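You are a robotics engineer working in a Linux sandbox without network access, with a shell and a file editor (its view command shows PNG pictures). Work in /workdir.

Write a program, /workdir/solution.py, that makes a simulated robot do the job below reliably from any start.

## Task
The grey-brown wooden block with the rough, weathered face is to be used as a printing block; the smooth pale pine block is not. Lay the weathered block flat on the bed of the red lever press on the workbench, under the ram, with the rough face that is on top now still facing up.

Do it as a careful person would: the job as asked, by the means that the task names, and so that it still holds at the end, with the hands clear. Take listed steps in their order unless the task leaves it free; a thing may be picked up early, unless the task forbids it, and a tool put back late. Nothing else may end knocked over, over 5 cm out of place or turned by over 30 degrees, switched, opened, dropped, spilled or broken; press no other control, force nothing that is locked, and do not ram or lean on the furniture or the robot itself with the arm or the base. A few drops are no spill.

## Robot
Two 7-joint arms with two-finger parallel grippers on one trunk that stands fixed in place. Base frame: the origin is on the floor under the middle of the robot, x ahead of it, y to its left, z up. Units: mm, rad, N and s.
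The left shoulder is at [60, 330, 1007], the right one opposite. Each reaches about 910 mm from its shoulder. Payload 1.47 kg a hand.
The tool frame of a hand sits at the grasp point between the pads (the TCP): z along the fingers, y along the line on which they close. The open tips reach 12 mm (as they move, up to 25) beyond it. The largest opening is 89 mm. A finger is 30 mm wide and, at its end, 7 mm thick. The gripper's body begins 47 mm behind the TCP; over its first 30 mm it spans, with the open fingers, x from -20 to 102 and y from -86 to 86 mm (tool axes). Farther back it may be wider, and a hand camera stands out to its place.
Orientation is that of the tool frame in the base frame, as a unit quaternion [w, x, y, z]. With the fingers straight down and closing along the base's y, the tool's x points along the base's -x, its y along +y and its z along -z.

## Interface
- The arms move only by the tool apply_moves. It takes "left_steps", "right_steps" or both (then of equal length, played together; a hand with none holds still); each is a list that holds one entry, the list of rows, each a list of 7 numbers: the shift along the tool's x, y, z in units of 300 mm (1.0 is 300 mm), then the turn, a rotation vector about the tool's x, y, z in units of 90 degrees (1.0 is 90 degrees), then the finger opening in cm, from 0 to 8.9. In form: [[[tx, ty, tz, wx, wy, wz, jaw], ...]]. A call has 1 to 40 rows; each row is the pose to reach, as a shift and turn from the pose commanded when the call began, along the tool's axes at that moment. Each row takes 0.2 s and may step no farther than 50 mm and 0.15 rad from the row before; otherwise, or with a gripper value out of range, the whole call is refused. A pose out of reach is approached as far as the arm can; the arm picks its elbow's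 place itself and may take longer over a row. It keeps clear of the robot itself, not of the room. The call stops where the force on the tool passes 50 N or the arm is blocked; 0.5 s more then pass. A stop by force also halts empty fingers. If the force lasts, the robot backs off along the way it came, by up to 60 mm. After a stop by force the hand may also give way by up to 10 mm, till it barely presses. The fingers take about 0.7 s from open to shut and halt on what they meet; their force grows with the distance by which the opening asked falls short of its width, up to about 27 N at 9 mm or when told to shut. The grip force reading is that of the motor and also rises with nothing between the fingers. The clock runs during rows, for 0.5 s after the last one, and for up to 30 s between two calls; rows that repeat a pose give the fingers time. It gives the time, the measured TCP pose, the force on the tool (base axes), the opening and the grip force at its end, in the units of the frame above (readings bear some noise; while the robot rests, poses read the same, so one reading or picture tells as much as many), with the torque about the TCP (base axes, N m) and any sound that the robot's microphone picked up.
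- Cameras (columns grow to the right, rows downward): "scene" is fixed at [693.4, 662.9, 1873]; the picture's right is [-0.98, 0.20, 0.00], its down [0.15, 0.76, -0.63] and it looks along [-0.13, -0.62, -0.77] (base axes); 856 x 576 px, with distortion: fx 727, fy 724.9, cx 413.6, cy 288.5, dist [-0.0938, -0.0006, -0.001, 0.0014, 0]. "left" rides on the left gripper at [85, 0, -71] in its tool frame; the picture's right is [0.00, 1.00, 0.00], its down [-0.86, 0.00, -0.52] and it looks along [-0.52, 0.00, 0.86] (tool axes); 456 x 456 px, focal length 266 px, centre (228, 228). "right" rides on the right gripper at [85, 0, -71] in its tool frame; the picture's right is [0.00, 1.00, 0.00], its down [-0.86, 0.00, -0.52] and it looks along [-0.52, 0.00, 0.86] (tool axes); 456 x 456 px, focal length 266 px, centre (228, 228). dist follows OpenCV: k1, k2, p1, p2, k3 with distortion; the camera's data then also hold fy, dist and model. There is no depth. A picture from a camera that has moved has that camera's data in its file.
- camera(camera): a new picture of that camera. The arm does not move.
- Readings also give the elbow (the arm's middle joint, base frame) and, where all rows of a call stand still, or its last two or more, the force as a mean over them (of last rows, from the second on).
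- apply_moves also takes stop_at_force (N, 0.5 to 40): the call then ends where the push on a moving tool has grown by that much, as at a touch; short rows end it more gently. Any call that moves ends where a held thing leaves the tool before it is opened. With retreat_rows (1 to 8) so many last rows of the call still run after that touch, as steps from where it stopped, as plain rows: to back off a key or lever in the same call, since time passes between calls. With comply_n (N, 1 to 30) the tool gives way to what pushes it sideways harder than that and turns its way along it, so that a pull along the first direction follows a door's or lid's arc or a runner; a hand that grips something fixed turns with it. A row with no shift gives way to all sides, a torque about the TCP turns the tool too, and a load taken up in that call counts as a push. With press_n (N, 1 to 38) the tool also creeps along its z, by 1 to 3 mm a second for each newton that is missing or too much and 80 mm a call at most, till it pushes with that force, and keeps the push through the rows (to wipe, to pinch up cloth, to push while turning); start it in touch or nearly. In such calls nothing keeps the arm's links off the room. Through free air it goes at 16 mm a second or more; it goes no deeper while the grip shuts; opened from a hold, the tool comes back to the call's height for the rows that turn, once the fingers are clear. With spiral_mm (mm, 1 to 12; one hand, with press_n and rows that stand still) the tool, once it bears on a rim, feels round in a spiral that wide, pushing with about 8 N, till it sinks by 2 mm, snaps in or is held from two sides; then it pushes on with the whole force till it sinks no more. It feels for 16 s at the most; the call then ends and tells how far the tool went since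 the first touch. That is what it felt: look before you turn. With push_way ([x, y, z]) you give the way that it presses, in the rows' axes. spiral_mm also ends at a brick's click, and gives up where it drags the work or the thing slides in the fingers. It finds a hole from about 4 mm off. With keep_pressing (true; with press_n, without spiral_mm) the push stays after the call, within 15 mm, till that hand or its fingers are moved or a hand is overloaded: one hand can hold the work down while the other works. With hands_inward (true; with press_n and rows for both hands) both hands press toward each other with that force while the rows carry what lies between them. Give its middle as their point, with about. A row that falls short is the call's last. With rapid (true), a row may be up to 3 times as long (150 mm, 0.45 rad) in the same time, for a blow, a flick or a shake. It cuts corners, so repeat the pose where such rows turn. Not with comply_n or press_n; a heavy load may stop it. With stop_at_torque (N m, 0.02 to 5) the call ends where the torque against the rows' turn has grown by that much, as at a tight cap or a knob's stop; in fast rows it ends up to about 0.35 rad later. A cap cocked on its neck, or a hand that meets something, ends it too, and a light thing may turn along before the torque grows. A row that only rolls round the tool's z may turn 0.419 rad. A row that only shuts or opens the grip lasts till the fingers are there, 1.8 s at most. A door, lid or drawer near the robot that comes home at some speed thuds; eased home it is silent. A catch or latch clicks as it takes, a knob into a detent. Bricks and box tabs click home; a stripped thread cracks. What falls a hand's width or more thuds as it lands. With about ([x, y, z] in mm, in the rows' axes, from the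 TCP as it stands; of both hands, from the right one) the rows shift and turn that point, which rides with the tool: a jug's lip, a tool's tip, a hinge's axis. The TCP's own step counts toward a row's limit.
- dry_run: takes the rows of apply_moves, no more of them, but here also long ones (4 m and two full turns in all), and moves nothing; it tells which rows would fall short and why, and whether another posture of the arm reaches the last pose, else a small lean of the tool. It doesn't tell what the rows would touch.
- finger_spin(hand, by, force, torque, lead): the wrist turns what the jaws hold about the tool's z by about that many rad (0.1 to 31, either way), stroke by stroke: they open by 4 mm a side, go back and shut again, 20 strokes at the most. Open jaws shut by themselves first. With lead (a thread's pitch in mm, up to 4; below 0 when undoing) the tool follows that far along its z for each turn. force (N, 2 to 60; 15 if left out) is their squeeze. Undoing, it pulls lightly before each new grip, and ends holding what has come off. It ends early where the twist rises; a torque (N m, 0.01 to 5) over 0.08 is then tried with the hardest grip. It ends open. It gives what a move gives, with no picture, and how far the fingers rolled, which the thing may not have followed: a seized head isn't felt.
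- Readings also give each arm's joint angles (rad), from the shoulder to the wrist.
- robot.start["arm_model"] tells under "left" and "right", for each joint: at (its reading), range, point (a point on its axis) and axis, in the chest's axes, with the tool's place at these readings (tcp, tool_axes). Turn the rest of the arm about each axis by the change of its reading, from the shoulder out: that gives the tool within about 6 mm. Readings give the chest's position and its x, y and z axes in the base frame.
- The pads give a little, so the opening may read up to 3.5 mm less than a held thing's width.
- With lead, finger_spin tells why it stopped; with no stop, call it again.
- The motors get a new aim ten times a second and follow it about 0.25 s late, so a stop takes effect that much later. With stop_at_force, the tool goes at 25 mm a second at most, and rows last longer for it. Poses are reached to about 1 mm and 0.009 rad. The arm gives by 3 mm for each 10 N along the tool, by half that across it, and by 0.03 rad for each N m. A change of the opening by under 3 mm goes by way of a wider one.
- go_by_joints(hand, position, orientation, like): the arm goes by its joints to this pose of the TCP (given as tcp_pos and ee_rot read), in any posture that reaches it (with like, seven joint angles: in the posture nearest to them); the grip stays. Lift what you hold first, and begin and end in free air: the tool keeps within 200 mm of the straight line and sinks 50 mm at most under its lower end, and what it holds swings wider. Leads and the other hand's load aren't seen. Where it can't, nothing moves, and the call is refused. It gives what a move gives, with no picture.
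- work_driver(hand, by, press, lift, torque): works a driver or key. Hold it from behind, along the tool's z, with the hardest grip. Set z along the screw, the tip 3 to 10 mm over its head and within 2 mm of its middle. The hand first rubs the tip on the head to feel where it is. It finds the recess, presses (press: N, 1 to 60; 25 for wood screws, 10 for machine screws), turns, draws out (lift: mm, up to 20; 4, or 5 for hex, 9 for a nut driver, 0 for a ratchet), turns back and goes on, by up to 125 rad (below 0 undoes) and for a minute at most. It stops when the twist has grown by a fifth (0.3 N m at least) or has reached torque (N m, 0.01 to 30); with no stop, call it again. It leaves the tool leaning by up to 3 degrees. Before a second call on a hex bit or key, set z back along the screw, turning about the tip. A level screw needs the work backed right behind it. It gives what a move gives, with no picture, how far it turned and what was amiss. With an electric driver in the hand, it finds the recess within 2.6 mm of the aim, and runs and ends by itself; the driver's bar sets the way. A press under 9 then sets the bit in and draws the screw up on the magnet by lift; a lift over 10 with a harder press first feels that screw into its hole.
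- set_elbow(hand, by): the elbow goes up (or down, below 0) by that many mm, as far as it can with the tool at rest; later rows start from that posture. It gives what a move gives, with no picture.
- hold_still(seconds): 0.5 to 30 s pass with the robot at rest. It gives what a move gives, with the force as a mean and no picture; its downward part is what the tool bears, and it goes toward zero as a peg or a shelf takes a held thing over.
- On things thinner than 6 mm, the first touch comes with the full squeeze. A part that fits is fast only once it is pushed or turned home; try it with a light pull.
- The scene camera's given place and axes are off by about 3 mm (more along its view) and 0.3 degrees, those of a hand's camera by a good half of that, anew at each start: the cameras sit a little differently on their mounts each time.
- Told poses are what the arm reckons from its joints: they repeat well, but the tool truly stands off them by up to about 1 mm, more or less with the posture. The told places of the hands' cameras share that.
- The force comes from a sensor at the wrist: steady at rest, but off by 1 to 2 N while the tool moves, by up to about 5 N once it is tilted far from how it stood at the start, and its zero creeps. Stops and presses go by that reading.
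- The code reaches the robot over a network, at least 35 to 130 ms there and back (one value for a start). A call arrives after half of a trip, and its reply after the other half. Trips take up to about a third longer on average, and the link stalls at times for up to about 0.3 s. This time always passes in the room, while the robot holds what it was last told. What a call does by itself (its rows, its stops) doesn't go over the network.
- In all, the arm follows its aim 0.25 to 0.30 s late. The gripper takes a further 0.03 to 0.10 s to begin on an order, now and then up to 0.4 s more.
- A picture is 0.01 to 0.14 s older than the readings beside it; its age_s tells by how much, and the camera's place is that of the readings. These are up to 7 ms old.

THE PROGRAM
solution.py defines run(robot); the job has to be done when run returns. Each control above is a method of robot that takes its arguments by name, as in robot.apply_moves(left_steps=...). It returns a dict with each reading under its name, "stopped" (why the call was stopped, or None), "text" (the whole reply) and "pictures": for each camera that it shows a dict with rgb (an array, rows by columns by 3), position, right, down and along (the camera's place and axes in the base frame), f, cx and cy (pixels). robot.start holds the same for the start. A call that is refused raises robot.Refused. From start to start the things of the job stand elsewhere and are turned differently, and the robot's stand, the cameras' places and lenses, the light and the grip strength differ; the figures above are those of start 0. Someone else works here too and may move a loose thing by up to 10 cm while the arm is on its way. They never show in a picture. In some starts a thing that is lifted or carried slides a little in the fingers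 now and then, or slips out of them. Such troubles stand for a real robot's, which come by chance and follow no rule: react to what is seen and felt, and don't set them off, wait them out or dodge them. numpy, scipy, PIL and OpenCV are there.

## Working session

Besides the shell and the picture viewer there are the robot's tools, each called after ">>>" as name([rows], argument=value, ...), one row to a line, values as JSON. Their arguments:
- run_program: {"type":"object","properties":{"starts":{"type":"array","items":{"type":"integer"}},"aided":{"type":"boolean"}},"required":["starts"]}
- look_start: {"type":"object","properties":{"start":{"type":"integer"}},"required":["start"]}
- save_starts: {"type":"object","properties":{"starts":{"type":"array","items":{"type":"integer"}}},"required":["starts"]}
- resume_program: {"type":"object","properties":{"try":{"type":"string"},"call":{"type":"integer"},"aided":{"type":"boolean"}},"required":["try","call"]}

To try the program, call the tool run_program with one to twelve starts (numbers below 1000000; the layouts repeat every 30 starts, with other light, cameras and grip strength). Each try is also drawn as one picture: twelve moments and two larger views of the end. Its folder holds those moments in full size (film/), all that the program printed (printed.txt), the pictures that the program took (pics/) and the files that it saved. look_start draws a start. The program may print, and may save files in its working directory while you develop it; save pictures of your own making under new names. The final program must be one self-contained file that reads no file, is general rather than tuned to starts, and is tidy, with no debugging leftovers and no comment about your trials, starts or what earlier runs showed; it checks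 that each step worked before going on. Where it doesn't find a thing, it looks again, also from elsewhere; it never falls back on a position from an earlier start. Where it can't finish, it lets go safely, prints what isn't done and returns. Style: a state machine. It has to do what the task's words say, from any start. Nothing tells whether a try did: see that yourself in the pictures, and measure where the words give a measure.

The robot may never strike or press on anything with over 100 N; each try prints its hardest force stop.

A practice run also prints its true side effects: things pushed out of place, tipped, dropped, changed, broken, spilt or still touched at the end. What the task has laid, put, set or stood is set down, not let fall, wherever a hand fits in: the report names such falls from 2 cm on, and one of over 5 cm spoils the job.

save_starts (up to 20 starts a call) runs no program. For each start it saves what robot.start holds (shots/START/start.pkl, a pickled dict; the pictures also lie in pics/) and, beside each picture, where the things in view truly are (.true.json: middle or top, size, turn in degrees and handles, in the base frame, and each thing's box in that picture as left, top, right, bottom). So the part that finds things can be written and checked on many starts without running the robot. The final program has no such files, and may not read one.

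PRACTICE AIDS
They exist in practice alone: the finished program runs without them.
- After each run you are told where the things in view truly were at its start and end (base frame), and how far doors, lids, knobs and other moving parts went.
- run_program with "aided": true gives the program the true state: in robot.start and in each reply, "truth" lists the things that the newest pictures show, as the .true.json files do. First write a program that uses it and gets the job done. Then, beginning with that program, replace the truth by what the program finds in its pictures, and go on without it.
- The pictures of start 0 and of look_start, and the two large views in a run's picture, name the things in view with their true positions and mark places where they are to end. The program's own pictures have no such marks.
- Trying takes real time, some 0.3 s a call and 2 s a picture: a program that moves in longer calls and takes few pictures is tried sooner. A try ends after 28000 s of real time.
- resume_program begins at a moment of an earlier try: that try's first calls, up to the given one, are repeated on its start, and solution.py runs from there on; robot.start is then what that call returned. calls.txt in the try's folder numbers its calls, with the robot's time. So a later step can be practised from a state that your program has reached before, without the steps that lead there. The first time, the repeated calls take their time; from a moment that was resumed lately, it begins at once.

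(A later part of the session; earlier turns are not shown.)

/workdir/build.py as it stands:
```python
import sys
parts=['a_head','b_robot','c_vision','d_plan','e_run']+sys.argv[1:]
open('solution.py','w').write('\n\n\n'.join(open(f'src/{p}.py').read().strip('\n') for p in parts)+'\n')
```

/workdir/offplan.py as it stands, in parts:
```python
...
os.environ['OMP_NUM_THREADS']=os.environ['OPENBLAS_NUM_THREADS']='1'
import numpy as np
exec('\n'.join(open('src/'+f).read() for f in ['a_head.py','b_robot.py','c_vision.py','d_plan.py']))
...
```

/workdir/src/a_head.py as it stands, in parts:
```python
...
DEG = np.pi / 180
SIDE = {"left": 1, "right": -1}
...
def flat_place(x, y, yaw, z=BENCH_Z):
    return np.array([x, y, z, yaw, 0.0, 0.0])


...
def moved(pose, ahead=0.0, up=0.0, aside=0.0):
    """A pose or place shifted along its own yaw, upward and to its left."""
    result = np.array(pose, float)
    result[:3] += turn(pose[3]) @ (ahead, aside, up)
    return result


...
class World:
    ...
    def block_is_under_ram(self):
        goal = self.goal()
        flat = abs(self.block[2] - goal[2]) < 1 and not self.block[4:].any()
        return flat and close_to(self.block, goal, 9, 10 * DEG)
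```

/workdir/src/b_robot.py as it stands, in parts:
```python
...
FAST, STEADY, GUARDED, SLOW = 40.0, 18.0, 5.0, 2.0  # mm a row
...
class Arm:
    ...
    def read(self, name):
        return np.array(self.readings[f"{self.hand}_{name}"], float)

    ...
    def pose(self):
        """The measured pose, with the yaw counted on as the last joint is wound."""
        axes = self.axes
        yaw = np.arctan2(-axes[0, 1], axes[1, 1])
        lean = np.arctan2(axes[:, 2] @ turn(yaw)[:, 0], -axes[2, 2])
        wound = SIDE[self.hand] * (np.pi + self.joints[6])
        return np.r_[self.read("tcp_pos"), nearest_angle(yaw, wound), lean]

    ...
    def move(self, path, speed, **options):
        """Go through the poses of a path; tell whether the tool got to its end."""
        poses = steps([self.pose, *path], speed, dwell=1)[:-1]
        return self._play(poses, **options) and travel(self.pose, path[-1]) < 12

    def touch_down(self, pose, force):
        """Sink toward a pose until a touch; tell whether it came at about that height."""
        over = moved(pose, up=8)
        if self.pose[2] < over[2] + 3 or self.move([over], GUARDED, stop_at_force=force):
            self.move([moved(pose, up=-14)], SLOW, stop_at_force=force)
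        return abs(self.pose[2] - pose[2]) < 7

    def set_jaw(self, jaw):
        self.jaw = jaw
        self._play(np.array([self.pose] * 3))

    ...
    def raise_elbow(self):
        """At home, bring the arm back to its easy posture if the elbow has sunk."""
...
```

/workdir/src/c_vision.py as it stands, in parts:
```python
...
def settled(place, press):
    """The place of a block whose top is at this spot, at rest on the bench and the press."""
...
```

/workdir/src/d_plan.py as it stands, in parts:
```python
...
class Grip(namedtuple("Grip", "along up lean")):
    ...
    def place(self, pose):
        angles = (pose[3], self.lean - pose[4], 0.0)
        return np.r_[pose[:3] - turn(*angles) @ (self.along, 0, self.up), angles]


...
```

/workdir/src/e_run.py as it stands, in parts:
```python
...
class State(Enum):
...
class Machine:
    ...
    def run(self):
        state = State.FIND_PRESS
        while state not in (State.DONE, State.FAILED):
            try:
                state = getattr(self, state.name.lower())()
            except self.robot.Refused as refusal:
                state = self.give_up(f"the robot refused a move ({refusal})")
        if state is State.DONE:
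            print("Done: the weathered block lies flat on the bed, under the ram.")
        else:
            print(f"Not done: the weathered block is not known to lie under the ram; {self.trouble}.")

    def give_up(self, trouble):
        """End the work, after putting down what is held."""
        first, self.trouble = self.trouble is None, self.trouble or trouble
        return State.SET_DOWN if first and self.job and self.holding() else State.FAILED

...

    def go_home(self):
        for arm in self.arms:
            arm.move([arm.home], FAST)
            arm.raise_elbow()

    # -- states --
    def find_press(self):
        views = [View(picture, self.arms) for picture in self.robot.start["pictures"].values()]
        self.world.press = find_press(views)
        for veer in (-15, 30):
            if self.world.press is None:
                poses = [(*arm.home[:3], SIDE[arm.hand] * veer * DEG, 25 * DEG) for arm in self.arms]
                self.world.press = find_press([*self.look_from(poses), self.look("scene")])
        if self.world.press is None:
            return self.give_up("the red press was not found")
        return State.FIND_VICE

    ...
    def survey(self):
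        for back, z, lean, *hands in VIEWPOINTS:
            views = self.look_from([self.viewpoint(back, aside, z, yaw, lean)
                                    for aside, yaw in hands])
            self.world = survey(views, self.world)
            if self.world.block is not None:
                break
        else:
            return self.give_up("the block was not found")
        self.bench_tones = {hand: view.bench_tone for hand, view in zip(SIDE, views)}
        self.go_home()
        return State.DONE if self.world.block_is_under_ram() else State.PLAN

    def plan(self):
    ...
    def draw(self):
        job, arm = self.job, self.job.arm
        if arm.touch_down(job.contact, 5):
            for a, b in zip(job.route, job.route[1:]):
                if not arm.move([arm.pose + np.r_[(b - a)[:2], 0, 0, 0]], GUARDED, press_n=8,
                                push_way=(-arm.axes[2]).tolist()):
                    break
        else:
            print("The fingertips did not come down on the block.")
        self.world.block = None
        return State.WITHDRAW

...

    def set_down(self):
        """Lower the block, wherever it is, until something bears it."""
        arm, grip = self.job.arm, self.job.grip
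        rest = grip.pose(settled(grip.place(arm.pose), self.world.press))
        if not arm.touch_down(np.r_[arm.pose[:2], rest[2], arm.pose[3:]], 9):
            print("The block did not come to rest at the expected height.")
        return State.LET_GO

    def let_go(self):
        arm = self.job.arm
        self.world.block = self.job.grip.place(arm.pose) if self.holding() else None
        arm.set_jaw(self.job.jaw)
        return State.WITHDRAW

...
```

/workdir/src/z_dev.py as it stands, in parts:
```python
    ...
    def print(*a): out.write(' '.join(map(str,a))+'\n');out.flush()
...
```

>>> run_program(starts=[65,67,60,62,70,73], aided=true)

```text
start 65: the program ran to its end; ended at 89 s after 48 calls; force stops 0; side effects: none; picture: runs/009_start65/film.png
truly, at the start (base frame, mm): weathered block middle [617.0, -265.0, 874.0], turned -90.0 degrees; arbor press bed top [720.0, 50.0, 890.0], turned -90.0 degrees; vice jaw middle [533.0, -500.0, 937.0], slid to 0.0 (shut 0.0, open 33.0); steel block middle [688.0, -270.0, 890.0], turned 98.0 degrees; arbor press ram middle [720.0, 50.0, 1073.0], slid to -0.0 (shut 0.0, open 65.0); vice handle middle [441.0, -500.0, 859.0], turned to 0.0 degrees (shut 0.0, open 1980.0); arbor press lever middle [719.0, 8.0, 1230.0], turned to -0.0 degrees (shut 0.0, open 80.0)
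truly, at the end (base frame, mm): weathered block middle [717.0, 51.0, 904.0], turned 0.0 degrees; arbor press bed top [720.0, 50.0, 890.0], turned -90.0 degrees; vice jaw middle [533.0, -500.0, 937.0], slid to 0.0 (shut 0.0, open 33.0); vice handle middle [441.0, -500.0, 859.0], turned to 0.0 degrees (shut 0.0, open 1980.0); steel block middle [688.0, -270.0, 890.0], turned 98.0 degrees
truly, parts that move: vice jaw slides from 0 (shut) to 33 (open) mm: 0 at the start, 0 to 0 on the way, 0 at the end; arbor press ram slides from 0 (shut) to 65 (open) mm: -0 at the start, -0 to -0 on the way, -0 at the end; vice handle turns from 0 (shut) to 1980 (open) degrees: 0 at the start, 0 to 0 on the way, 0 at the end; arbor press lever turns from 0 (shut) to 80 (open) degrees: -0 at the start, -0 to -0 on the way, -0 at the end; bearing drawer slides from 0 (shut) to 336 (open) mm: 0 at the start, 0 to 0 on the way, 0 at the end; brush drawer slides from 0 (shut) to 336 (open) mm: 0 at the start, 0 to 0 on the way, 0 at the end; plumbing drawer slides from 0 (shut) to 336 (open) mm: 0 at the start, 0 to 0 on the way, 0 at the end
Draw the block with the right hand.
Lay the block with the right hand.
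Done: the weathered block lies flat on the bed, under the ram.

start 67: the program ran to its end; ended at 126 s after 71 calls; force stops 0; side effects: none; picture: runs/009_start67/film.png
truly, at the start (base frame, mm): weathered block middle [819.0, -173.0, 874.0], turned -66.0 degrees; arbor press bed top [770.0, 50.0, 890.0], turned -90.0 degrees; arbor press ram middle [770.0, 50.0, 1073.0], slid to -0.0 (shut 0.0, open 65.0); arbor press lever middle [769.0, 8.0, 1230.0], turned to -0.0 degrees (shut 0.0, open 80.0); vice jaw middle [583.0, -500.0, 937.0], slid to 0.0 (shut 0.0, open 33.0); vice handle middle [491.0, -500.0, 859.0], turned to 0.0 degrees (shut 0.0, open 1980.0)
truly, at the end (base frame, mm): weathered block middle [766.0, 51.0, 904.0], turned 0.0 degrees; arbor press bed top [770.0, 50.0, 890.0], turned -90.0 degrees; vice jaw middle [583.0, -500.0, 937.0], slid to 0.0 (shut 0.0, open 33.0); vice handle middle [491.0, -500.0, 859.0], turned to 0.0 degrees (shut 0.0, open 1980.0)
truly, parts that move: arbor press ram slides from 0 (shut) to 65 (open) mm: -0 at the start, -0 to -0 on the way, -0 at the end; arbor press lever turns from 0 (shut) to 80 (open) degrees: -0 at the start, -0 to -0 on the way, -0 at the end; vice jaw slides from 0 (shut) to 33 (open) mm: 0 at the start, 0 to 0 on the way, 0 at the end; vice handle turns from 0 (shut) to 1980 (open) degrees: 0 at the start, 0 to 0 on the way, 0 at the end; bearing drawer slides from 0 (shut) to 336 (open) mm: 0 at the start, 0 to 0 on the way, 0 at the end; plumbing drawer slides from 0 (shut) to 336 (open) mm: 0 at the start, 0 to 0 on the way, 0 at the end
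Draw the block with the right hand.
Shift the block with the right hand.
Lay the block with the right hand.
Done: the weathered block lies flat on the bed, under the ram.

start 60: the program ran to its end; ended at 96 s after 53 calls; force stops 0; side effects: none; picture: runs/009_start60/film.png
truly, at the start (base frame, mm): weathered block middle [739.0, -180.0, 874.0], turned 70.0 degrees; arbor press bed top [770.0, 50.0, 890.0], turned -90.0 degrees; arbor press ram middle [770.0, 50.0, 1073.0], slid to -0.0 (shut 0.0, open 65.0); arbor press lever middle [769.0, 8.0, 1230.0], turned to -0.0 degrees (shut 0.0, open 80.0); vice jaw middle [583.0, -500.0, 937.0], slid to 0.0 (shut 0.0, open 33.0); vice handle middle [491.0, -500.0, 859.0], turned to 0.0 degrees (shut 0.0, open 1980.0)
truly, at the end (base frame, mm): weathered block middle [766.0, 50.0, 904.0], turned 0.0 degrees; arbor press bed top [770.0, 50.0, 890.0], turned -90.0 degrees; vice jaw middle [583.0, -500.0, 937.0], slid to 0.0 (shut 0.0, open 33.0); vice handle middle [491.0, -500.0, 859.0], turned to 0.0 degrees (shut 0.0, open 1980.0)
truly, parts that move: arbor press ram slides from 0 (shut) to 65 (open) mm: -0 at the start, -0 to -0 on the way, -0 at the end; arbor press lever turns from 0 (shut) to 80 (open) degrees: -0 at the start, -0 to -0 on the way, -0 at the end; vice jaw slides from 0 (shut) to 33 (open) mm: 0 at the start, 0 to 0 on the way, 0 at the end; vice handle turns from 0 (shut) to 1980 (open) degrees: 0 at the start, 0 to 0 on the way, 0 at the end; bearing drawer slides from 0 (shut) to 336 (open) mm: 0 at the start, 0 to 0 on the way, 0 at the end; plumbing drawer slides from 0 (shut) to 336 (open) mm: 0 at the start, 0 to 0 on the way, 0 at the end
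Shift the block with the right hand.
Lay the block with the right hand.
Done: the weathered block lies flat on the bed, under the ram.

start 62: the program ran to its end; ended at 55 s after 31 calls; force stops 0; side effects: none; picture: runs/009_start62/film.png
truly, at the start (base frame, mm): weathered block middle [560.0, 79.0, 874.0], turned 60.0 degrees; arbor press bed top [720.0, 100.0, 890.0], turned -90.0 degrees; steel block middle [570.0, -220.0, 890.0], turned 98.0 degrees; pine offcut middle [600.0, 280.0, 874.0], turned 180.0 degrees; arbor press ram middle [720.0, 100.0, 1073.0], slid to -0.0 (shut 0.0, open 65.0); arbor press lever middle [719.0, 58.0, 1230.0], turned to -0.0 degrees (shut 0.0, open 80.0); vice jaw middle [533.0, -450.0, 937.0], slid to 0.0 (shut 0.0, open 33.0); vice handle middle [441.0, -450.0, 859.0], turned to 0.0 degrees (shut 0.0, open 1980.0)
truly, at the end (base frame, mm): weathered block middle [719.0, 98.0, 904.0], turned 1.0 degrees; arbor press bed top [720.0, 100.0, 890.0], turned -90.0 degrees; vice jaw middle [533.0, -450.0, 937.0], slid to 0.0 (shut 0.0, open 33.0); vice handle middle [441.0, -450.0, 859.0], turned to 0.0 degrees (shut 0.0, open 1980.0); steel block middle [570.0, -220.0, 890.0], turned 98.0 degrees; pine offcut middle [600.0, 280.0, 874.0], turned 180.0 degrees; arbor press ram middle [720.0, 100.0, 1073.0], slid to -0.0 (shut 0.0, open 65.0)
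truly, parts that move: arbor press ram slides from 0 (shut) to 65 (open) mm: -0 at the start, -0 to -0 on the way, -0 at the end; arbor press lever turns from 0 (shut) to 80 (open) degrees: -0 at the start, -0 to -0 on the way, -0 at the end; vice jaw slides from 0 (shut) to 33 (open) mm: 0 at the start, 0 to 0 on the way, 0 at the end; vice handle turns from 0 (shut) to 1980 (open) degrees: 0 at the start, 0 to 0 on the way, 0 at the end; bearing drawer slides from 0 (shut) to 336 (open) mm: 0 at the start, 0 to 0 on the way, 0 at the end; plumbing drawer slides from 0 (shut) to 336 (open) mm: 0 at the start, 0 to 0 on the way, 0 at the end
Lay the block with the left hand.
Done: the weathered block lies flat on the bed, under the ram.

start 70: the program ran to its end; ended at 58 s after 32 calls; force stops 0; side effects: none; picture: runs/009_start70/film.png
truly, at the start (base frame, mm): weathered block middle [755.0, -29.0, 874.0], turned -19.0 degrees; arbor press bed top [720.0, 150.0, 890.0], turned -90.0 degrees; vice jaw middle [533.0, -400.0, 937.0], slid to 0.0 (shut 0.0, open 33.0); steel block middle [677.0, -170.0, 890.0], turned 98.0 degrees; arbor press ram middle [720.0, 150.0, 1073.0], slid to -0.0 (shut 0.0, open 65.0); vice handle middle [441.0, -400.0, 859.0], turned to 0.0 degrees (shut 0.0, open 1980.0); arbor press lever middle [719.0, 108.0, 1230.0], turned to -0.0 degrees (shut 0.0, open 80.0); pine offcut middle [707.0, 330.0, 874.0], turned -180.0 degrees
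truly, at the end (base frame, mm): weathered block middle [714.0, 150.0, 904.0], turned 0.0 degrees; arbor press bed top [720.0, 150.0, 890.0], turned -90.0 degrees; vice jaw middle [533.0, -400.0, 937.0], slid to 0.0 (shut 0.0, open 33.0); vice handle middle [441.0, -400.0, 859.0], turned to 0.0 degrees (shut 0.0, open 1980.0); arbor press ram middle [720.0, 150.0, 1073.0], slid to -0.0 (shut 0.0, open 65.0); arbor press lever middle [719.0, 108.0, 1230.0], turned to -0.0 degrees (shut 0.0, open 80.0)
truly, parts that move: vice jaw slides from 0 (shut) to 33 (open) mm: 0 at the start, 0 to 0 on the way, 0 at the end; arbor press ram slides from 0 (shut) to 65 (open) mm: -0 at the start, -0 to -0 on the way, -0 at the end; vice handle turns from 0 (shut) to 1980 (open) degrees: 0 at the start, 0 to 0 on the way, 0 at the end; arbor press lever turns from 0 (shut) to 80 (open) degrees: -0 at the start, -0 to -0 on the way, -0 at the end; bearing drawer slides from 0 (shut) to 336 (open) mm: 0 at the start, 0 to 0 on the way, 0 at the end; plumbing drawer slides from 0 (shut) to 336 (open) mm: 0 at the start, 0 to 0 on the way, 0 at the end
Lay the block with the right hand.
Done: the weathered block lies flat on the bed, under the ram.

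start 73: the program ran to its end; ended at 116 s after 66 calls; force stops 0; side effects: none; picture: runs/009_start73/film.png
truly, at the start (base frame, mm): weathered block middle [761.0, -124.0, 874.0], turned -132.0 degrees; arbor press bed top [720.0, 100.0, 890.0], turned -90.0 degrees; steel block middle [620.0, -175.0, 890.0], turned 98.0 degrees; arbor press ram middle [720.0, 100.0, 1073.0], slid to -0.0 (shut 0.0, open 65.0); vice jaw middle [533.0, -450.0, 937.0], slid to 0.0 (shut 0.0, open 33.0); vice handle middle [441.0, -450.0, 859.0], turned to 0.0 degrees (shut 0.0, open 1980.0); arbor press lever middle [719.0, 58.0, 1230.0], turned to -0.0 degrees (shut 0.0, open 80.0); pine offcut middle [650.0, 325.0, 874.0], turned -180.0 degrees
truly, at the end (base frame, mm): weathered block middle [715.0, 102.0, 904.0], turned 179.0 degrees; arbor press bed top [720.0, 100.0, 890.0], turned -90.0 degrees; vice jaw middle [533.0, -450.0, 937.0], slid to 0.0 (shut 0.0, open 33.0); vice handle middle [441.0, -450.0, 859.0], turned to 0.0 degrees (shut 0.0, open 1980.0); steel block middle [620.0, -175.0, 890.0], turned 98.0 degrees; pine offcut middle [650.0, 325.0, 874.0], turned -180.0 degrees; arbor press ram middle [720.0, 100.0, 1073.0], slid to -0.0 (shut 0.0, open 65.0)
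truly, parts that move: arbor press ram slides from 0 (shut) to 65 (open) mm: -0 at the start, -0 to -0 on the way, -0 at the end; vice jaw slides from 0 (shut) to 33 (open) mm: 0 at the start, 0 to 0 on the way, 0 at the end; vice handle turns from 0 (shut) to 1980 (open) degrees: 0 at the start, 0 to 0 on the way, 0 at the end; arbor press lever turns from 0 (shut) to 80 (open) degrees: -0 at the start, -0 to -0 on the way, -0 at the end; eyelet press lever turns from 0 (shut) to 70 (open) degrees: -0 at the start, -0 to -0 on the way, -0 at the end; bearing drawer slides from 0 (shut) to 336 (open) mm: 0 at the start, 0 to 0 on the way, 0 at the end; plumbing drawer slides from 0 (shut) to 336 (open) mm: 0 at the start, 0 to 0 on the way, 0 at the end; brush drawer slides from 0 (shut) to 336 (open) mm: 0 at the start, 0 to 0 on the way, 0 at the end
Shift the block with the right hand.
The block is not seen where it was.
Shift the block with the right hand.
Lay the block with the right hand.
Done: the weathered block lies flat on the bed, under the ram.
```

```bash
cd /workdir && for s in 65 67 60 70 73; do echo == $s; cat runs/009_start$s/detail.txt; done; head -c 1500 runs/009_start70/texts.txt
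```

```text
== 65
  15 survey block 617 -264 860 90 0 0 | true 617 -265 874 -90 t0 720 51 860 0 0 0 st True pi True
  15 jaw 14.0 along None at 625 -265 916 -5 15 to 577 -264 860 90 0 0 2
  21 approach 617 -265 860 90 0 0 | true 617 -265 874 -90 t0
  28 draw 588 -264 916 -5 15 gap 13.7 F [3.3 0.8 7.4]  | true 581 -263 874 -93 t0
  44 survey block 579 -263 860 86 0 0 | true 579 -264 874 -94 t0
  44 jaw 69.0 along -34 at 581 -229 889 -94 35 to 718 51 897 0 0 0 6
  49 approach 578 -265 860 86 0 0 | true 579 -264 874 -94 t0
      slid 65.6 703 50 916 0 -10 0 [-2.4  0.7 -5.8] tilt 5 58.1 28.0 [ 0.4  0.5 -1. ]
      slid 68.9 719 52 900 -0 -1 0 [-2.5  0.4 -5.7] tilt 5 58.1 28.1 [-0.6  0.5  2.5]
  72 set_down 685 51 923 -0 35 gap 58.1 F [-0.8  0.3  1.7] stopped in row 9 (right hand): the force on the tool changed | true 717 51 904 0 t0
  89 survey block 718 53 890 0 0 0 | true 717 51 904 0 t0
== 67
  14 survey block 817 -170 860 113 0 0 | true 819 -173 874 -66 t0 767 52 860 0 0 0 st True pi True
  14 jaw 14.0 along None at 820 -170 917 -0 25 to 742 -143 860 113 0 0 2
  19 approach 820 -173 860 114 0 0 | true 819 -173 874 -66 t0
  28 draw 748 -144 917 -0 26 gap 13.1 F [ 3.2 -1.3  7.9]  | true 745 -144 874 -67 t0
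  45 survey block 740 -142 860 114 0 0 | true 742 -144 874 -66 t0
  45 jaw 78.0 along -20 at 732 -124 889 -66 24 to 650 -89 880 -0 0 0 4
  51 approach 741 -144 860 113 0 0 | true 742 -144 874 -66 t0
  67 set_down 631 -89 889 0 24 gap 57.9 F [-0.1 -0.5  0.2] stopped in row 9 (right hand): the force on the tool changed | true 651 -89 874 0 t0
  84 survey block 649 -88 860 0 0 0 | true 651 -89 874 0 t0
  84 jaw 78.0 along -34 at 615 -88 889 0 35 to 766 51 897 0 0 0 6
  88 approach 651 -89 860 1 0 0 | true 651 -89 874 0 t0
      slid 97.8 630 51 916 -0 -10 0 [-0.9 -0.3 -1.9] tilt 7 57.9 21.3 [-0.1 -0.5 -1.1]
      slid 99.9 750 50 916 -0 -10 0 [-0.9  0.1 -3.9] tilt 5 57.9 21.2 [-0.1  0.  -0.9]
      slid 103.1 766 51 898 0 -0 0 [-0.9  0.3 -4.2] tilt 4 57.9 21.9 [-0.3 -0.3 -0.1]
  106 set_down 732 51 921 -0 36 gap 57.9 F [0.1 0.  0.8] stopped in row 10 (right hand): the force on the tool change | true 766 51 904 0 t0
  126 survey block 764 52 890 0 0 0 | true 766 51 904 0 t0
== 60
  14 survey block 738 -180 860 69 0 0 | true 739 -180 874 70 t0 768 50 860 0 0 0 st True pi True
  14 jaw 78.0 along 20 at 731 -198 889 -111 -24 to 649 -90 880 -180 -0 -0 4
  21 approach 736 -180 860 69 0 0 | true 739 -180 874 70 t0
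  36 set_down 631 -90 890 -180 -24 gap 58.0 F [0.4 0.2 0.5] stopped in row 9 (right hand): the force on the tool changed | true 652 -90 874 0 t0
  56 survey block 650 -90 860 -0 0 0 | true 651 -90 874 0 t0
  56 jaw 78.0 along -34 at 616 -90 889 -0 35 to 768 50 897 0 0 0 6
  60 approach 653 -92 860 -0 0 0 | true 651 -90 874 0 t0
  77 set_down 734 50 919 0 36 gap 58.0 F [0.5 0.1 0.5] stopped in row 11 (right hand): the force on the tool change | true 766 50 904 0 t0
  96 survey block 765 51 890 1 0 0 | true 766 50 904 0 t0
== 70
  12 survey block 755 -30 860 161 0 0 | true 755 -29 874 -19 t0 719 149 860 0 0 0 st True pi True
  12 jaw 78.0 along -34 at 723 -19 889 -19 35 to 717 149 897 0 0 0 7
  18 approach 758 -31 860 161 0 0 | true 755 -29 874 -19 t0
  40 set_down 683 150 918 0 36 gap 58.0 F [-0.4 -0.6  0.5] stopped in row 11 (right hand): the force on the tool change | true 714 150 904 0 t0
  58 survey block 714 150 890 1 0 0 | true 714 150 904 0 t0
== 73
  12 survey block 757 -119 860 48 0 0 | true 761 -124 874 -132 t0 716 102 860 -0 0 0 st True pi True
  12 jaw 69.0 along 0 at 757 -119 889 -132 -24 to 597 -38 880 -180 -0 -0 5
  18 approach 757 -119 860 48 0 0 | true 742 -171 874 -133 t0
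  35 survey block 738 -166 860 47 0 0 | true 742 -171 874 -133 t0
  35 jaw 69.0 along 0 at 738 -166 889 -133 -24 to 597 -38 880 -180 -0 -0 5
  42 approach 744 -170 860 48 0 0 | true 742 -171 874 -133 t0
  60 set_down 598 -37 889 -180 -24 gap 58.0 F [ 0.5  0.  -0.1] stopped in row 8 (right hand): the force on the tool changed | true 596 -37 874 -180 t0
  78 survey block 595 -34 860 0 0 0 | true 596 -37 874 -180 t0
  78 jaw 78.0 along -34 at 561 -34 889 0 35 to 715 102 897 -0 0 0 6
  82 approach 598 -33 860 1 0 0 | true 596 -37 874 -180 t0
  100 set_down 682 102 919 -0 35 gap 58.0 F [0.1 0.1 0.4] stopped in row 10 (right hand): the force on the tool change | true 715 102 904 179 t0
  116 survey block 712 105 890 -1 0 0 | true 715 102 904 179 t0
clock: 40.0
left_tcp_pos: [340.2, 299.9, 1169.9]
left_ee_rot: [-0.002, -0.173, 0.985, 0.0]
left_wrist_force: [-0.1, -0.3, 0.2]
left_moment: [0.05, -0.01, 0.0]
left_finger_gap: 88.8
left_grasp_force: 0.1
left_joint angles: [0.885, -0.686, -0.436, 1.962, -0.276, 1.81, -2.323]
left_elbow: [-16.9, 459.2, 1264.1]
right_tcp_pos: [683.4, 149.5, 918.5]
right_ee_rot: [0.307, -0.002, 0.952, 0.0]
right_wrist_force: [-0.4, -0.6, 0.5]
right_moment: [0.05, -0.03, 0.05]
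right_finger_gap: 58.0
right_grasp_force: 20.9
right_joint angles: [0.853, 0.908, -0.202, 1.047, -0.375, 0.764, -2.164]
right_elbow: [241.0, -139.2, 1146.9]
right joints allow a turn about the tool's z of: [5.76, -1.047]
chest position: [-0.1, 0.1, 1007.2]
chest axes: [[1.0, 0.0, 0.0], [0.0, 1.0, 0.0], [0.0, 0.0, 1.0]]
stopped in row 11 (right hand): the force on the tool changed by as much as was asked; the commanded pose now lies on the row's line, as far along as the tool got
```

View /workdir/runs/009_start67/film.png

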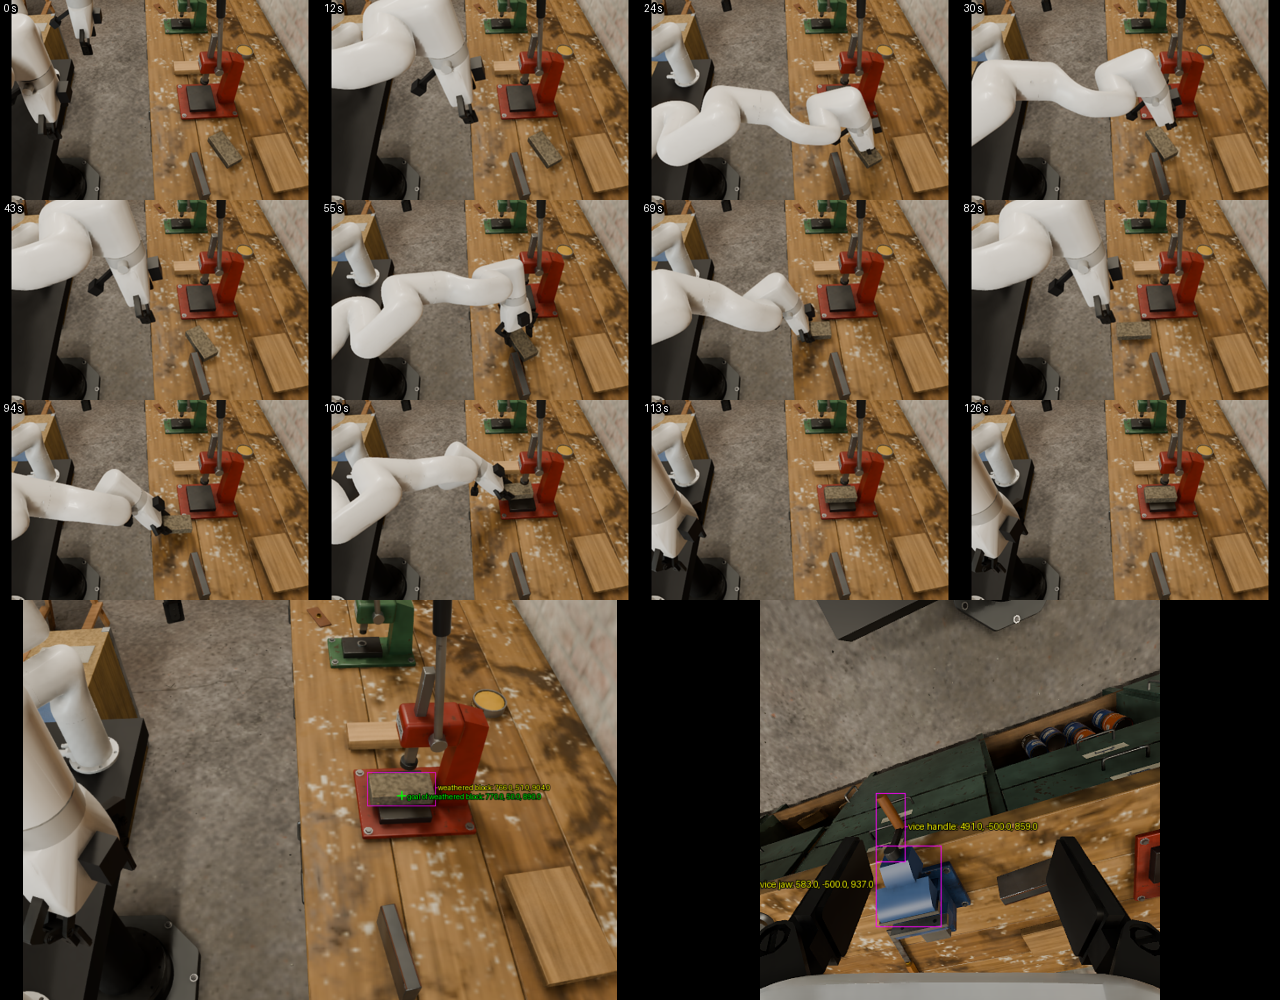

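```bash
cd /workdir && python - <<'E'
p='src/b_robot.py';s=open(p).read()
old=s[s.index('    def touch_down'):s.index('    def set_jaw')]
new='''    def touch_down(self, pose, force):
        """Sink to a pose, and a little past it, until a touch; tell whether one came."""
        over = moved(pose, up=8)
        if self.pose[2] < over[2] + 3 or self.move([over], GUARDED, stop_at_force=force):
            self.move([moved(pose, up=-14)], SLOW, stop_at_force=force)
        return bool(self.readings["stopped"])

'''
s=s.replace(old,new);open(p,'w').write(s)

p='src/e_run.py';s=open(p).read()
s=s.replace('''            print(f"Not done: the weathered block is not known to lie under the ram; {self.trouble}.")''',
'''            print(f"Not done: the weathered block is not seen under the ram; {self.trouble}.")''')
s=s.replace('''                poses = [(*arm.home[:3], SIDE[arm.hand] * veer * DEG, 25 * DEG) for arm in self.arms]
''','''                poses = [(*arm.home[:3], SIDE[arm.hand] * veer * DEG, 25 * DEG)
                         for arm in self.arms]
''')
s=s.replace('''    def go_home(self):
        for arm in self.arms:
            arm.move([arm.home], FAST)
            arm.raise_elbow()
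''','''    def go_home(self):
        for arm in self.arms:
            if not arm.move([arm.home], FAST):
                return False
            arm.raise_elbow()
        return True
''')
s=s.replace('''        self.go_home()
        return State.DONE if self.world.block_is_under_ram() else State.PLAN
''','''        at_home = self.go_home() or self.go_home()
        if self.world.block_is_under_ram():
            return State.DONE
        return State.PLAN if at_home else self.give_up("an arm is held up in the air")
''')
s=s.replace('''        if arm.touch_down(job.contact, 5):
''','''        if arm.touch_down(job.contact, 5) and abs(arm.pose[2] - job.contact[2]) < 7:
''')
old=s[s.index('    def set_down'):s.index('    def let_go')]
new='''    def set_down(self):
        """Lower the block, wherever it is, until the press or the bench bears it."""
        arm, grip = self.job.arm, self.job.grip
        held = grip.place(arm.pose)
        for rest in (settled(held, self.world.press), flat_place(*held[[0, 1, 3]])):
            if arm.touch_down(np.r_[arm.pose[:2], grip.pose(rest)[2], arm.pose[3:]], 9):
                break
        else:
            print("Nothing was felt under the block.")
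        return State.LET_GO

'''
s=s.replace(old,new);open(p,'w').write(s)
E
sed -i 's/^import numpy as np$/import numpy as np\nfrom collections import Counter/' offplan.py
cat > src/t3.py <<'E'
_survey,_find_press=survey,find_press
CNT={'s':0,'p':0}
def survey(views,world):
    w=_survey(views,world);CNT['s']+=1
    f=lambda p: None if p is None else ' '.join('%.0f'%v for v in np.r_[p[:3],p[3:]/DEG])
    print('vp',(CNT['s']-1)%4,'block',f(w.block),'press',f(w.press),'st',f(w.steel),'pi',f(w.pine),'vice',f(w.vice),'eyes',[v.eye.round() for v in views])
    return w if CNT['s']%4==0 else replace(w,block=None)
def find_press(views):
    p=_find_press(views);CNT['p']+=1;print('press',p)
    return p if CNT['p']==3 else None
E
python build.py z_dev t3
```

```text
(no output)
```

>>> run_program(starts=[61,63,68], aided=true)

```text
start 61: the program ran to its end; ended at 198 s after 124 calls; force stops 0; side effects: none; picture: runs/010_start61/film.png
truly, at the start (base frame, mm): weathered block middle [584.0, -96.0, 874.0], turned 56.0 degrees; arbor press bed top [720.0, 50.0, 890.0], turned -90.0 degrees; steel block middle [652.0, -270.0, 890.0], turned 98.0 degrees; vice jaw middle [533.0, -500.0, 937.0], slid to 0.0 (shut 0.0, open 33.0); arbor press ram middle [720.0, 50.0, 1073.0], slid to -0.0 (shut 0.0, open 65.0); vice handle middle [441.0, -500.0, 859.0], turned to 0.0 degrees (shut 0.0, open 1980.0); arbor press lever middle [719.0, 8.0, 1230.0], turned to -0.0 degrees (shut 0.0, open 80.0); pine offcut middle [682.0, 230.0, 874.0], turned -180.0 degrees
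truly, at the end (base frame, mm): weathered block middle [714.0, 49.0, 904.0], turned 0.0 degrees; arbor press bed top [720.0, 50.0, 890.0], turned -90.0 degrees; vice jaw middle [533.0, -500.0, 937.0], slid to 0.0 (shut 0.0, open 33.0); vice handle middle [441.0, -500.0, 859.0], turned to 0.0 degrees (shut 0.0, open 1980.0); steel block middle [652.0, -270.0, 890.0], turned 98.0 degrees
truly, parts that move: vice jaw slides from 0 (shut) to 33 (open) mm: 0 at the start, 0 to 0 on the way, 0 at the end; arbor press ram slides from 0 (shut) to 65 (open) mm: -0 at the start, -0 to -0 on the way, -0 at the end; vice handle turns from 0 (shut) to 1980 (open) degrees: 0 at the start, 0 to 0 on the way, 0 at the end; arbor press lever turns from 0 (shut) to 80 (open) degrees: -0 at the start, -0 to -0 on the way, -0 at the end; eyelet press lever turns from 0 (shut) to 70 (open) degrees: -0 at the start, -0 to -0 on the way, -0 at the end; eyelet press ram slides from 0 (shut) to 36 (open) mm: -0 at the start, -0 to -0 on the way, -0 at the end; bearing drawer slides from 0 (shut) to 336 (open) mm: 0 at the start, 0 to 0 on the way, 0 at the end; plumbing drawer slides from 0 (shut) to 336 (open) mm: 0 at the start, 0 to 0 on the way, 0 at the end
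71., 1272.]), array([ 364.,  -49., 1274.])]
Shift the block with the right hand.
The block is not seen where it was.
vp 0 block 592 -179 860 57 0 0 press 720 49 860 0 0 0 st 654 -269 860 99 0 0 pi 683 230 860 0 0 0 vice 621 -500 860 0 0 0 eyes [array([ 413.,  109., 1238.]), array([ 411., -201., 1238.])]
vp 1 block 592 -178 860 57 0 0 press 720 50 860 0 0 0 st 654 -269 860 98 0 0 pi 683 230 860 0 0 0 vice 621 -500 860 0 0 0 eyes [array([ 446.,  229., 1177.]), array([ 441., -162., 1178.])]
vp 2 block 592 -179 860 57 0 0 press 719 49 860 0 0 0 st 653 -270 860 98 0 0 pi 682 231 860 0 0 0 vice 621 -500 860 0 0 0 eyes [array([ 440.,   18., 1256.]), array([ 439., -341., 1257.])]
vp 3 block 593 -177 860 57 0 0 press 720 50 860 0 0 0 st 654 -268 860 99 0 0 pi 683 230 860 0 0 0 vice 621 -500 860 0 0 0 eyes [array([ 365.,  271., 1273.]), array([ 364.,  -50., 1276.])]
Shift the block with the right hand.
vp 0 block 600 -125 860 25 0 0 press 720 49 860 0 0 0 st 654 -269 860 99 0 0 pi 684 230 860 0 0 0 vice 621 -500 860 0 0 0 eyes [array([ 412.,  108., 1237.]), array([ 411., -199., 1240.])]
vp 1 block 600 -123 860 25 0 0 press 720 50 860 0 0 0 st 654 -269 860 98 0 0 pi 683 230 860 0 0 0 vice 621 -500 860 0 0 0 eyes [array([ 446.,  229., 1177.]), array([ 441., -163., 1178.])]
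vp 2 block 601 -124 860 25 0 0 press 719 49 860 -0 0 0 st 654 -270 860 98 0 0 pi 682 230 860 0 0 0 vice 621 -500 860 0 0 0 eyes [array([ 439.,   17., 1256.]), array([ 438., -337., 1258.])]
vp 3 block 601 -123 860 25 0 0 press 719 49 860 -0 0 0 st 654 -268 860 99 0 0 pi 683 229 860 1 0 0 vice 621 -500 860 0 0 0 eyes [array([ 363.,  270., 1273.]), array([ 364.,  -51., 1276.])]
Lay the block with the right hand.
vp 0 block 715 48 890 1 0 0 press 720 50 860 0 0 0 st 653 -268 860 99 0 0 pi 683 230 860 1 0 0 vice 621 -500 860 0 0 0 eyes [array([ 412.,  107., 1237.]), array([ 410., -200., 1238.])]
vp 1 block 715 48 890 0 0 0 press 720 50 860 0 0 0 st 654 -269 860 98 0 0 pi 683 229 860 0 0 0 vice 621 -500 860 0 0 0 eyes [array([ 444.,  228., 1179.]), array([ 439., -162., 1178.])]
vp 2 block 714 47 890 -0 0 0 press 720 49 860 0 0 0 st 654 -271 860 98 0 0 pi 683 230 860 1 0 0 vice 621 -500 860 0 0 0 eyes [array([ 440.,   19., 1257.]), array([ 437., -342., 1257.])]
vp 3 block 715 48 890 -0 0 0 press 719 50 860 0 0 0 st 654 -268 860 99 0 0 pi 682 230 860 0 0 0 vice 621 -500 860 0 0 0 eyes [array([ 364.,  269., 1273.]), array([ 365.,  -52., 1276.])]
Done: the weathered block lies flat on the bed, under the ram.

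start 63: the program ran to its end; ended at 457 s after 254 calls; force stops 0; side effects: none; picture: runs/010_start63/film.png
truly, at the start (base frame, mm): weathered block middle [760.0, -167.0, 874.0], turned -141.0 degrees; arbor press bed top [820.0, 200.0, 890.0], turned -90.0 degrees; vice handle middle [541.0, -350.0, 859.0], turned to 0.0 degrees (shut 0.0, open 1980.0); vice jaw middle [633.0, -350.0, 937.0], slid to 0.0 (shut 0.0, open 33.0)
truly, at the end (base frame, mm): weathered block middle [814.0, 202.0, 904.0], turned -180.0 degrees; arbor press bed top [820.0, 200.0, 890.0], turned -90.0 degrees; vice handle middle [541.0, -350.0, 859.0], turned to 0.0 degrees (shut 0.0, open 1980.0); vice jaw middle [633.0, -350.0, 937.0], slid to 0.0 (shut 0.0, open 33.0)
truly, parts that move: vice handle turns from 0 (shut) to 1980 (open) degrees: 0 at the start, 0 to 0 on the way, 0 at the end; vice jaw slides from 0 (shut) to 33 (open) mm: 0 at the start, 0 to 0 on the way, 0 at the end; arbor press lever turns from 0 (shut) to 80 (open) degrees: -0 at the start, -0 to -0 on the way, -0 at the end; arbor press ram slides from 0 (shut) to 65 (open) mm: -0 at the start, -0 to -0 on the way, -0 at the end; eyelet press lever turns from 0 (shut) to 70 (open) degrees: -0 at the start, -0 to -0 on the way, -0 at the end; eyelet press ram slides from 0 (shut) to 36 (open) mm: -0 at the start, -0 to -0 on the way, -0 at the end; brush drawer slides from 0 (shut) to 336 (open) mm: 0 at the start, 0 to 0 on the way, 0 at the end; bearing drawer slides from 0 (shut) to 336 (open) mm: 0 at the start, 0 to 0 on the way, 0 at the end
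-348 860 0 0 0 eyes [array([ 458.,  419., 1276.]), array([ 462.,    4., 1268.])]
Draw the block with the right hand.
vp 0 block 684 30 860 39 0 0 press 816 201 860 0 0 0 st 858 -119 860 99 0 0 pi 888 382 860 2 0 0 vice 719 -348 860 0 0 0 eyes [array([ 469.,  261., 1237.]), array([ 472.,  -47., 1236.])]
vp 1 block 684 30 860 39 0 0 press 816 201 860 0 0 0 st 858 -119 860 99 0 0 pi 887 379 860 1 0 0 vice 719 -348 860 0 0 0 eyes [array([ 482.,  378., 1178.]), array([ 480.,   -9., 1179.])]
vp 2 block 684 29 860 40 0 0 press 816 200 860 0 0 0 st 858 -119 860 99 0 0 pi 888 379 860 0 0 0 vice 719 -348 860 0 0 0 eyes [array([ 467.,  170., 1256.]), array([ 468., -192., 1257.])]
vp 3 block 683 31 860 39 0 0 press 816 202 860 -0 0 0 st 858 -119 860 99 0 0 pi 888 382 860 0 0 0 vice 719 -348 860 0 0 0 eyes [array([ 457.,  419., 1274.]), array([ 461.,    5., 1269.])]
Draw the block with the left hand.
vp 0 block 676 -5 860 43 0 0 press 816 201 860 0 0 0 st 858 -119 860 99 0 0 pi 888 382 860 1 0 0 vice 719 -348 860 0 0 0 eyes [array([ 470.,  261., 1236.]), array([ 471.,  -47., 1238.])]
vp 1 block 676 -6 860 43 0 0 press 815 201 860 0 0 0 st 858 -119 860 99 0 0 pi 887 379 860 1 0 0 vice 719 -348 860 0 0 0 eyes [array([ 481.,  378., 1178.]), array([ 480.,   -9., 1179.])]
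vp 2 block 677 -6 860 43 0 0 press 816 200 860 0 0 0 st 859 -119 860 99 0 0 pi 888 379 860 -0 0 0 vice 719 -348 860 0 0 0 eyes [array([ 468.,  169., 1256.]), array([ 467., -191., 1259.])]
vp 3 block 675 -5 860 43 0 0 press 816 202 860 0 0 0 st 857 -116 860 98 0 0 pi 888 382 860 0 0 0 vice 719 -348 860 0 0 0 eyes [array([ 459.,  420., 1274.]), array([ 460.,    5., 1268.])]
Lay the block with the left hand.
vp 0 block 812 204 890 0 0 0 press 816 201 860 0 0 0 st 857 -116 860 98 0 0 pi 888 382 860 2 0 0 vice 719 -348 860 0 0 0 eyes [array([ 471.,  261., 1236.]), array([ 471.,  -46., 1237.])]
vp 1 block 811 203 890 180 0 0 press 817 201 860 -0 0 0 st 857 -116 860 98 0 0 pi 888 379 860 1 0 0 vice 719 -348 860 0 0 0 eyes [array([ 484.,  379., 1178.]), array([ 479.,   -9., 1178.])]
vp 2 block 811 203 890 0 0 0 press 815 200 860 0 0 0 st 858 -119 860 99 0 0 pi 887 379 860 1 0 0 vice 719 -348 860 0 0 0 eyes [array([ 467.,  170., 1256.]), array([ 467., -192., 1257.])]
vp 3 block 812 204 890 180 0 0 press 816 202 860 0 0 0 st 858 -116 860 98 0 0 pi 888 383 860 1 0 0 vice 719 -348 860 0 0 0 eyes [array([ 457.,  418., 1274.]), array([ 461.,    5., 1268.])]
Done: the weathered block lies flat on the bed, under the ram.

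start 68: the program ran to its end; ended at 110 s after 68 calls; force stops 0; side effects: none; picture: runs/010_start68/film.png
truly, at the start (base frame, mm): weathered block middle [750.0, -178.0, 874.0], turned 139.0 degrees; arbor press bed top [720.0, 100.0, 890.0], turned -90.0 degrees; steel block middle [620.0, -268.0, 890.0], turned 98.0 degrees; vice jaw middle [533.0, -450.0, 937.0], slid to 0.0 (shut 0.0, open 33.0); vice handle middle [441.0, -450.0, 859.0], turned to 0.0 degrees (shut 0.0, open 1980.0); arbor press ram middle [720.0, 100.0, 1073.0], slid to -0.0 (shut 0.0, open 65.0); arbor press lever middle [719.0, 58.0, 1230.0], turned to -0.0 degrees (shut 0.0, open 80.0); pine offcut middle [650.0, 232.0, 874.0], turned -180.0 degrees
truly, at the end (base frame, mm): weathered block middle [716.0, 101.0, 904.0], turned 180.0 degrees; arbor press bed top [720.0, 100.0, 890.0], turned -90.0 degrees; vice jaw middle [533.0, -450.0, 937.0], slid to 0.0 (shut 0.0, open 33.0); vice handle middle [441.0, -450.0, 859.0], turned to 0.0 degrees (shut 0.0, open 1980.0); steel block middle [620.0, -268.0, 890.0], turned 98.0 degrees; pine offcut middle [650.0, 232.0, 874.0], turned -180.0 degrees; arbor press ram middle [720.0, 100.0, 1073.0], slid to -0.0 (shut 0.0, open 65.0); eyelet press lever middle [704.0, 558.0, 1118.0], turned to -0.0 degrees (shut 0.0, open 70.0)
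truly, parts that move: vice jaw slides from 0 (shut) to 33 (open) mm: 0 at the start, 0 to 0 on the way, 0 at the end; vice handle turns from 0 (shut) to 1980 (open) degrees: 0 at the start, 0 to 0 on the way, 0 at the end; arbor press ram slides from 0 (shut) to 65 (open) mm: -0 at the start, -0 to -0 on the way, -0 at the end; arbor press lever turns from 0 (shut) to 80 (open) degrees: -0 at the start, -0 to -0 on the way, -0 at the end; eyelet press lever turns from 0 (shut) to 70 (open) degrees: -0 at the start, -0 to -0 on the way, -0 at the end; eyelet press ram slides from 0 (shut) to 36 (open) mm: -0 at the start, -0 to -0 on the way, -0 at the end; bearing drawer slides from 0 (shut) to 336 (open) mm: 0 at the start, 0 to 0 on the way, 0 at the end; plumbing drawer slides from 0 (shut) to 336 (open) mm: 0 at the start, 0 to 0 on the way, 0 at the end
press [726. 100. 860.   0.   0.   0.]
press [724.28571429  96.57142857 860.           0.           0.
   0.        ]
press [723.  97. 860.   0.   0.   0.]
vp 0 block 751 -179 860 139 0 0 press 720 99 860 0 0 0 st 621 -268 860 99 0 0 pi 651 231 860 -0 0 0 vice 623 -451 860 0 0 0 eyes [array([ 414.,  156., 1238.]), array([ 414., -152., 1238.])]
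vp 1 block 750 -177 860 139 0 0 press 720 99 860 0 0 0 st 621 -266 860 99 0 0 pi 651 231 860 -0 0 0 vice 623 -451 860 0 0 0 eyes [array([ 444.,  277., 1177.]), array([ 441., -112., 1178.])]
vp 2 block 750 -178 860 140 0 0 press 718 99 860 0 0 0 st 621 -269 860 99 0 0 pi 649 231 860 1 0 0 vice 623 -451 860 0 0 0 eyes [array([ 439.,   65., 1256.]), array([ 441., -289., 1257.])]
vp 3 block 750 -176 860 139 0 0 press 720 100 860 -0 0 0 st 619 -264 860 99 0 0 pi 650 232 860 -1 0 0 vice 623 -451 860 0 0 0 eyes [array([ 362.,  317., 1273.]), array([3.640e+02, 1.000e+00, 1.276e+03])]
Lay the block with the right hand.
vp 0 block 716 101 890 -1 0 0 press 720 100 860 0 0 0 st 620 -265 860 99 0 0 pi 664 232 860 -0 0 0 vice 623 -451 860 0 0 0 eyes [array([ 410.,  159., 1237.]), array([ 411., -147., 1238.])]
vp 1 block 717 100 890 -1 0 0 press 720 100 860 0 0 0 st 621 -266 860 99 0 0 pi 651 231 860 -0 0 0 vice 623 -451 860 0 0 0 eyes [array([ 445.,  277., 1178.]), array([ 440., -111., 1178.])]
vp 2 block 716 99 890 -0 0 0 press 720 98 860 0 0 0 st 621 -269 860 98 0 0 pi 651 231 860 0 0 0 vice 623 -451 860 0 0 0 eyes [array([ 439.,   66., 1257.]), array([ 438., -290., 1258.])]
vp 3 block 717 99 890 -1 0 0 press 719 99 860 0 0 0 st 621 -267 860 99 0 0 pi 651 230 860 1 0 0 vice 623 -451 860 0 0 0 eyes [array([ 364.,  317., 1272.]), array([ 364.,    0., 1275.])]
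Done: the weathered block lies flat on the bed, under the ram.
```

```bash
cd /workdir && cat runs/010_start63/detail.txt; grep -v '^vp' runs/010_start63/printed.txt; cat runs/007_start33/detail.txt
```

```text
  40 survey block 756 -164 860 39 0 0 | true 760 -167 874 -141 t0 816 203 860 0 0 0 st True pi True
  40 jaw 14.0 along None at 764 -163 916 1 15 to 716 -164 860 39 0 0 2
  47 approach 757 -167 860 39 0 0 | true 760 -167 874 -141 t0
  54 draw 726 -163 916 2 16 gap 13.5 F [ 1.8 -0.3  8.7]  | true 723 -164 874 -141 t0
  90 survey block 717 -161 860 39 0 0 | true 720 -164 874 -141 t0
  90 jaw 14.0 along None at 725 -161 916 2 15 to 686 -136 860 39 0 0 2
  96 approach 717 -164 860 39 0 0 | true 720 -164 874 -141 t0
  103 draw 698 -136 916 2 16 gap 14.5 F [ 3.2 -1.7  7.5]  | true 694 -138 874 -141 t0
  138 survey block 688 -133 860 39 0 0 | true 691 -136 874 -141 t0
  138 jaw 14.0 along None at 696 -132 916 5 15 to 688 -93 860 39 0 0 2
  146 approach 688 -136 860 39 0 0 | true 691 -136 874 -141 t0
  153 draw 697 -95 916 5 15 gap 14.5 F [-1.9 -3.4  8.1]  | true 692 -97 874 -141 t0
  189 survey block 688 -93 860 39 0 0 | true 691 -96 874 -141 t0
  189 jaw 14.0 along None at 696 -92 916 9 15 to 688 -53 860 39 0 0 2
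  198 approach 688 -96 860 39 0 0 | true 691 -96 874 -141 t0
  205 draw 698 -54 916 8 15 gap 14.9 F [-0.5 -4.   8.9]  | true 694 -57 874 -140 t0
  241 survey block 689 -52 860 41 0 0 | true 692 -55 874 -139 t0
  241 jaw 14.0 along None at 696 -51 916 12 15 to 689 -12 860 41 0 0 2
  250 approach 689 -55 860 41 0 0 | true 692 -55 874 -139 t0
  257 draw 698 -10 916 12 15 gap 13.5 F [ 0.8 -1.2  7.5]  | true 693 -12 874 -138 t0
  292 survey block 689 -10 860 42 0 0 | true 692 -13 874 -138 t0
  292 jaw 14.0 along None at 697 -8 916 15 15 to 689 30 860 42 0 0 2
  302 approach 689 -13 860 42 0 0 | true 692 -13 874 -138 t0
  309 draw 698 32 916 15 15 gap 13.5 F [-1.9 -2.7  8.5]  | true 694 29 874 -141 t0
  344 survey block 683 31 860 39 0 0 | true 686 28 874 -141 t0
  344 jaw 14.0 along None at 691 29 916 -14 15 to 683 -9 860 39 0 0 2
  352 approach 686 29 860 39 0 0 | true 686 28 874 -141 t0
  359 draw 691 -9 916 -13 15 gap 13.9 F [0.6 3.3 8.1]  | true 685 -6 874 -137 t0
  394 survey block 675 -5 860 43 0 0 | true 679 -7 874 -137 t0
  394 jaw 78.0 along -34 at 650 -28 889 43 35 to 814 202 897 0 0 0 6
  400 approach 678 -7 860 42 0 0 | true 679 -7 874 -137 t0
  420 set_down 780 202 920 0 35 gap 58.1 F [0.5 0.  1. ] stopped in row 10 (left hand): the force on the tool changed | true 815 202 904 -180 t0
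  457 survey block 812 204 890 180 0 0 | true 814 202 904 -180 t0
press [826.8 203.2 860.    0.    0.    0. ]
press [828. 196. 860.   0.   0.   0.]
press [828. 196. 860.   0.   0.   0.]
Draw the block with the right hand.
Draw the block with the right hand.
Draw the block with the right hand.
Draw the block with the right hand.
Draw the block with the right hand.
Draw the block with the right hand.
Draw the block with the left hand.
Lay the block with the left hand.
Done: the weathered block lies flat on the bed, under the ram.
  14 survey block 758 -165 860 38 0 0 | true 760 -167 874 -141 t0 819 200 860 0 0 0 st True pi True
  14 jaw 78.0 along 0 at 758 -165 887 -142 -12 to 696 25 880 -180 -0 -0 4
  22 approach 760 -167 860 38 0 0 | true 760 -167 874 -141 t0
  36 set_down 696 25 887 -180 -12 gap 58.1 F [0.1 0.2 5.9]  | true 695 25 874 -180 t0
  56 survey block 696 26 860 0 0 0 | true 695 25 874 -180 t0
  56 jaw 78.0 along -34 at 662 26 889 0 35 to 817 200 897 0 0 0 6
  61 approach 698 24 860 0 0 0 | true 695 25 874 -180 t0
  79 set_down 784 200 920 0 36 gap 58.1 F [-1.8 -0.1  5.1]  | true 816 200 904 180 t0
  98 survey block 816 201 890 -0 0 0 | true 816 200 904 180 t0
```

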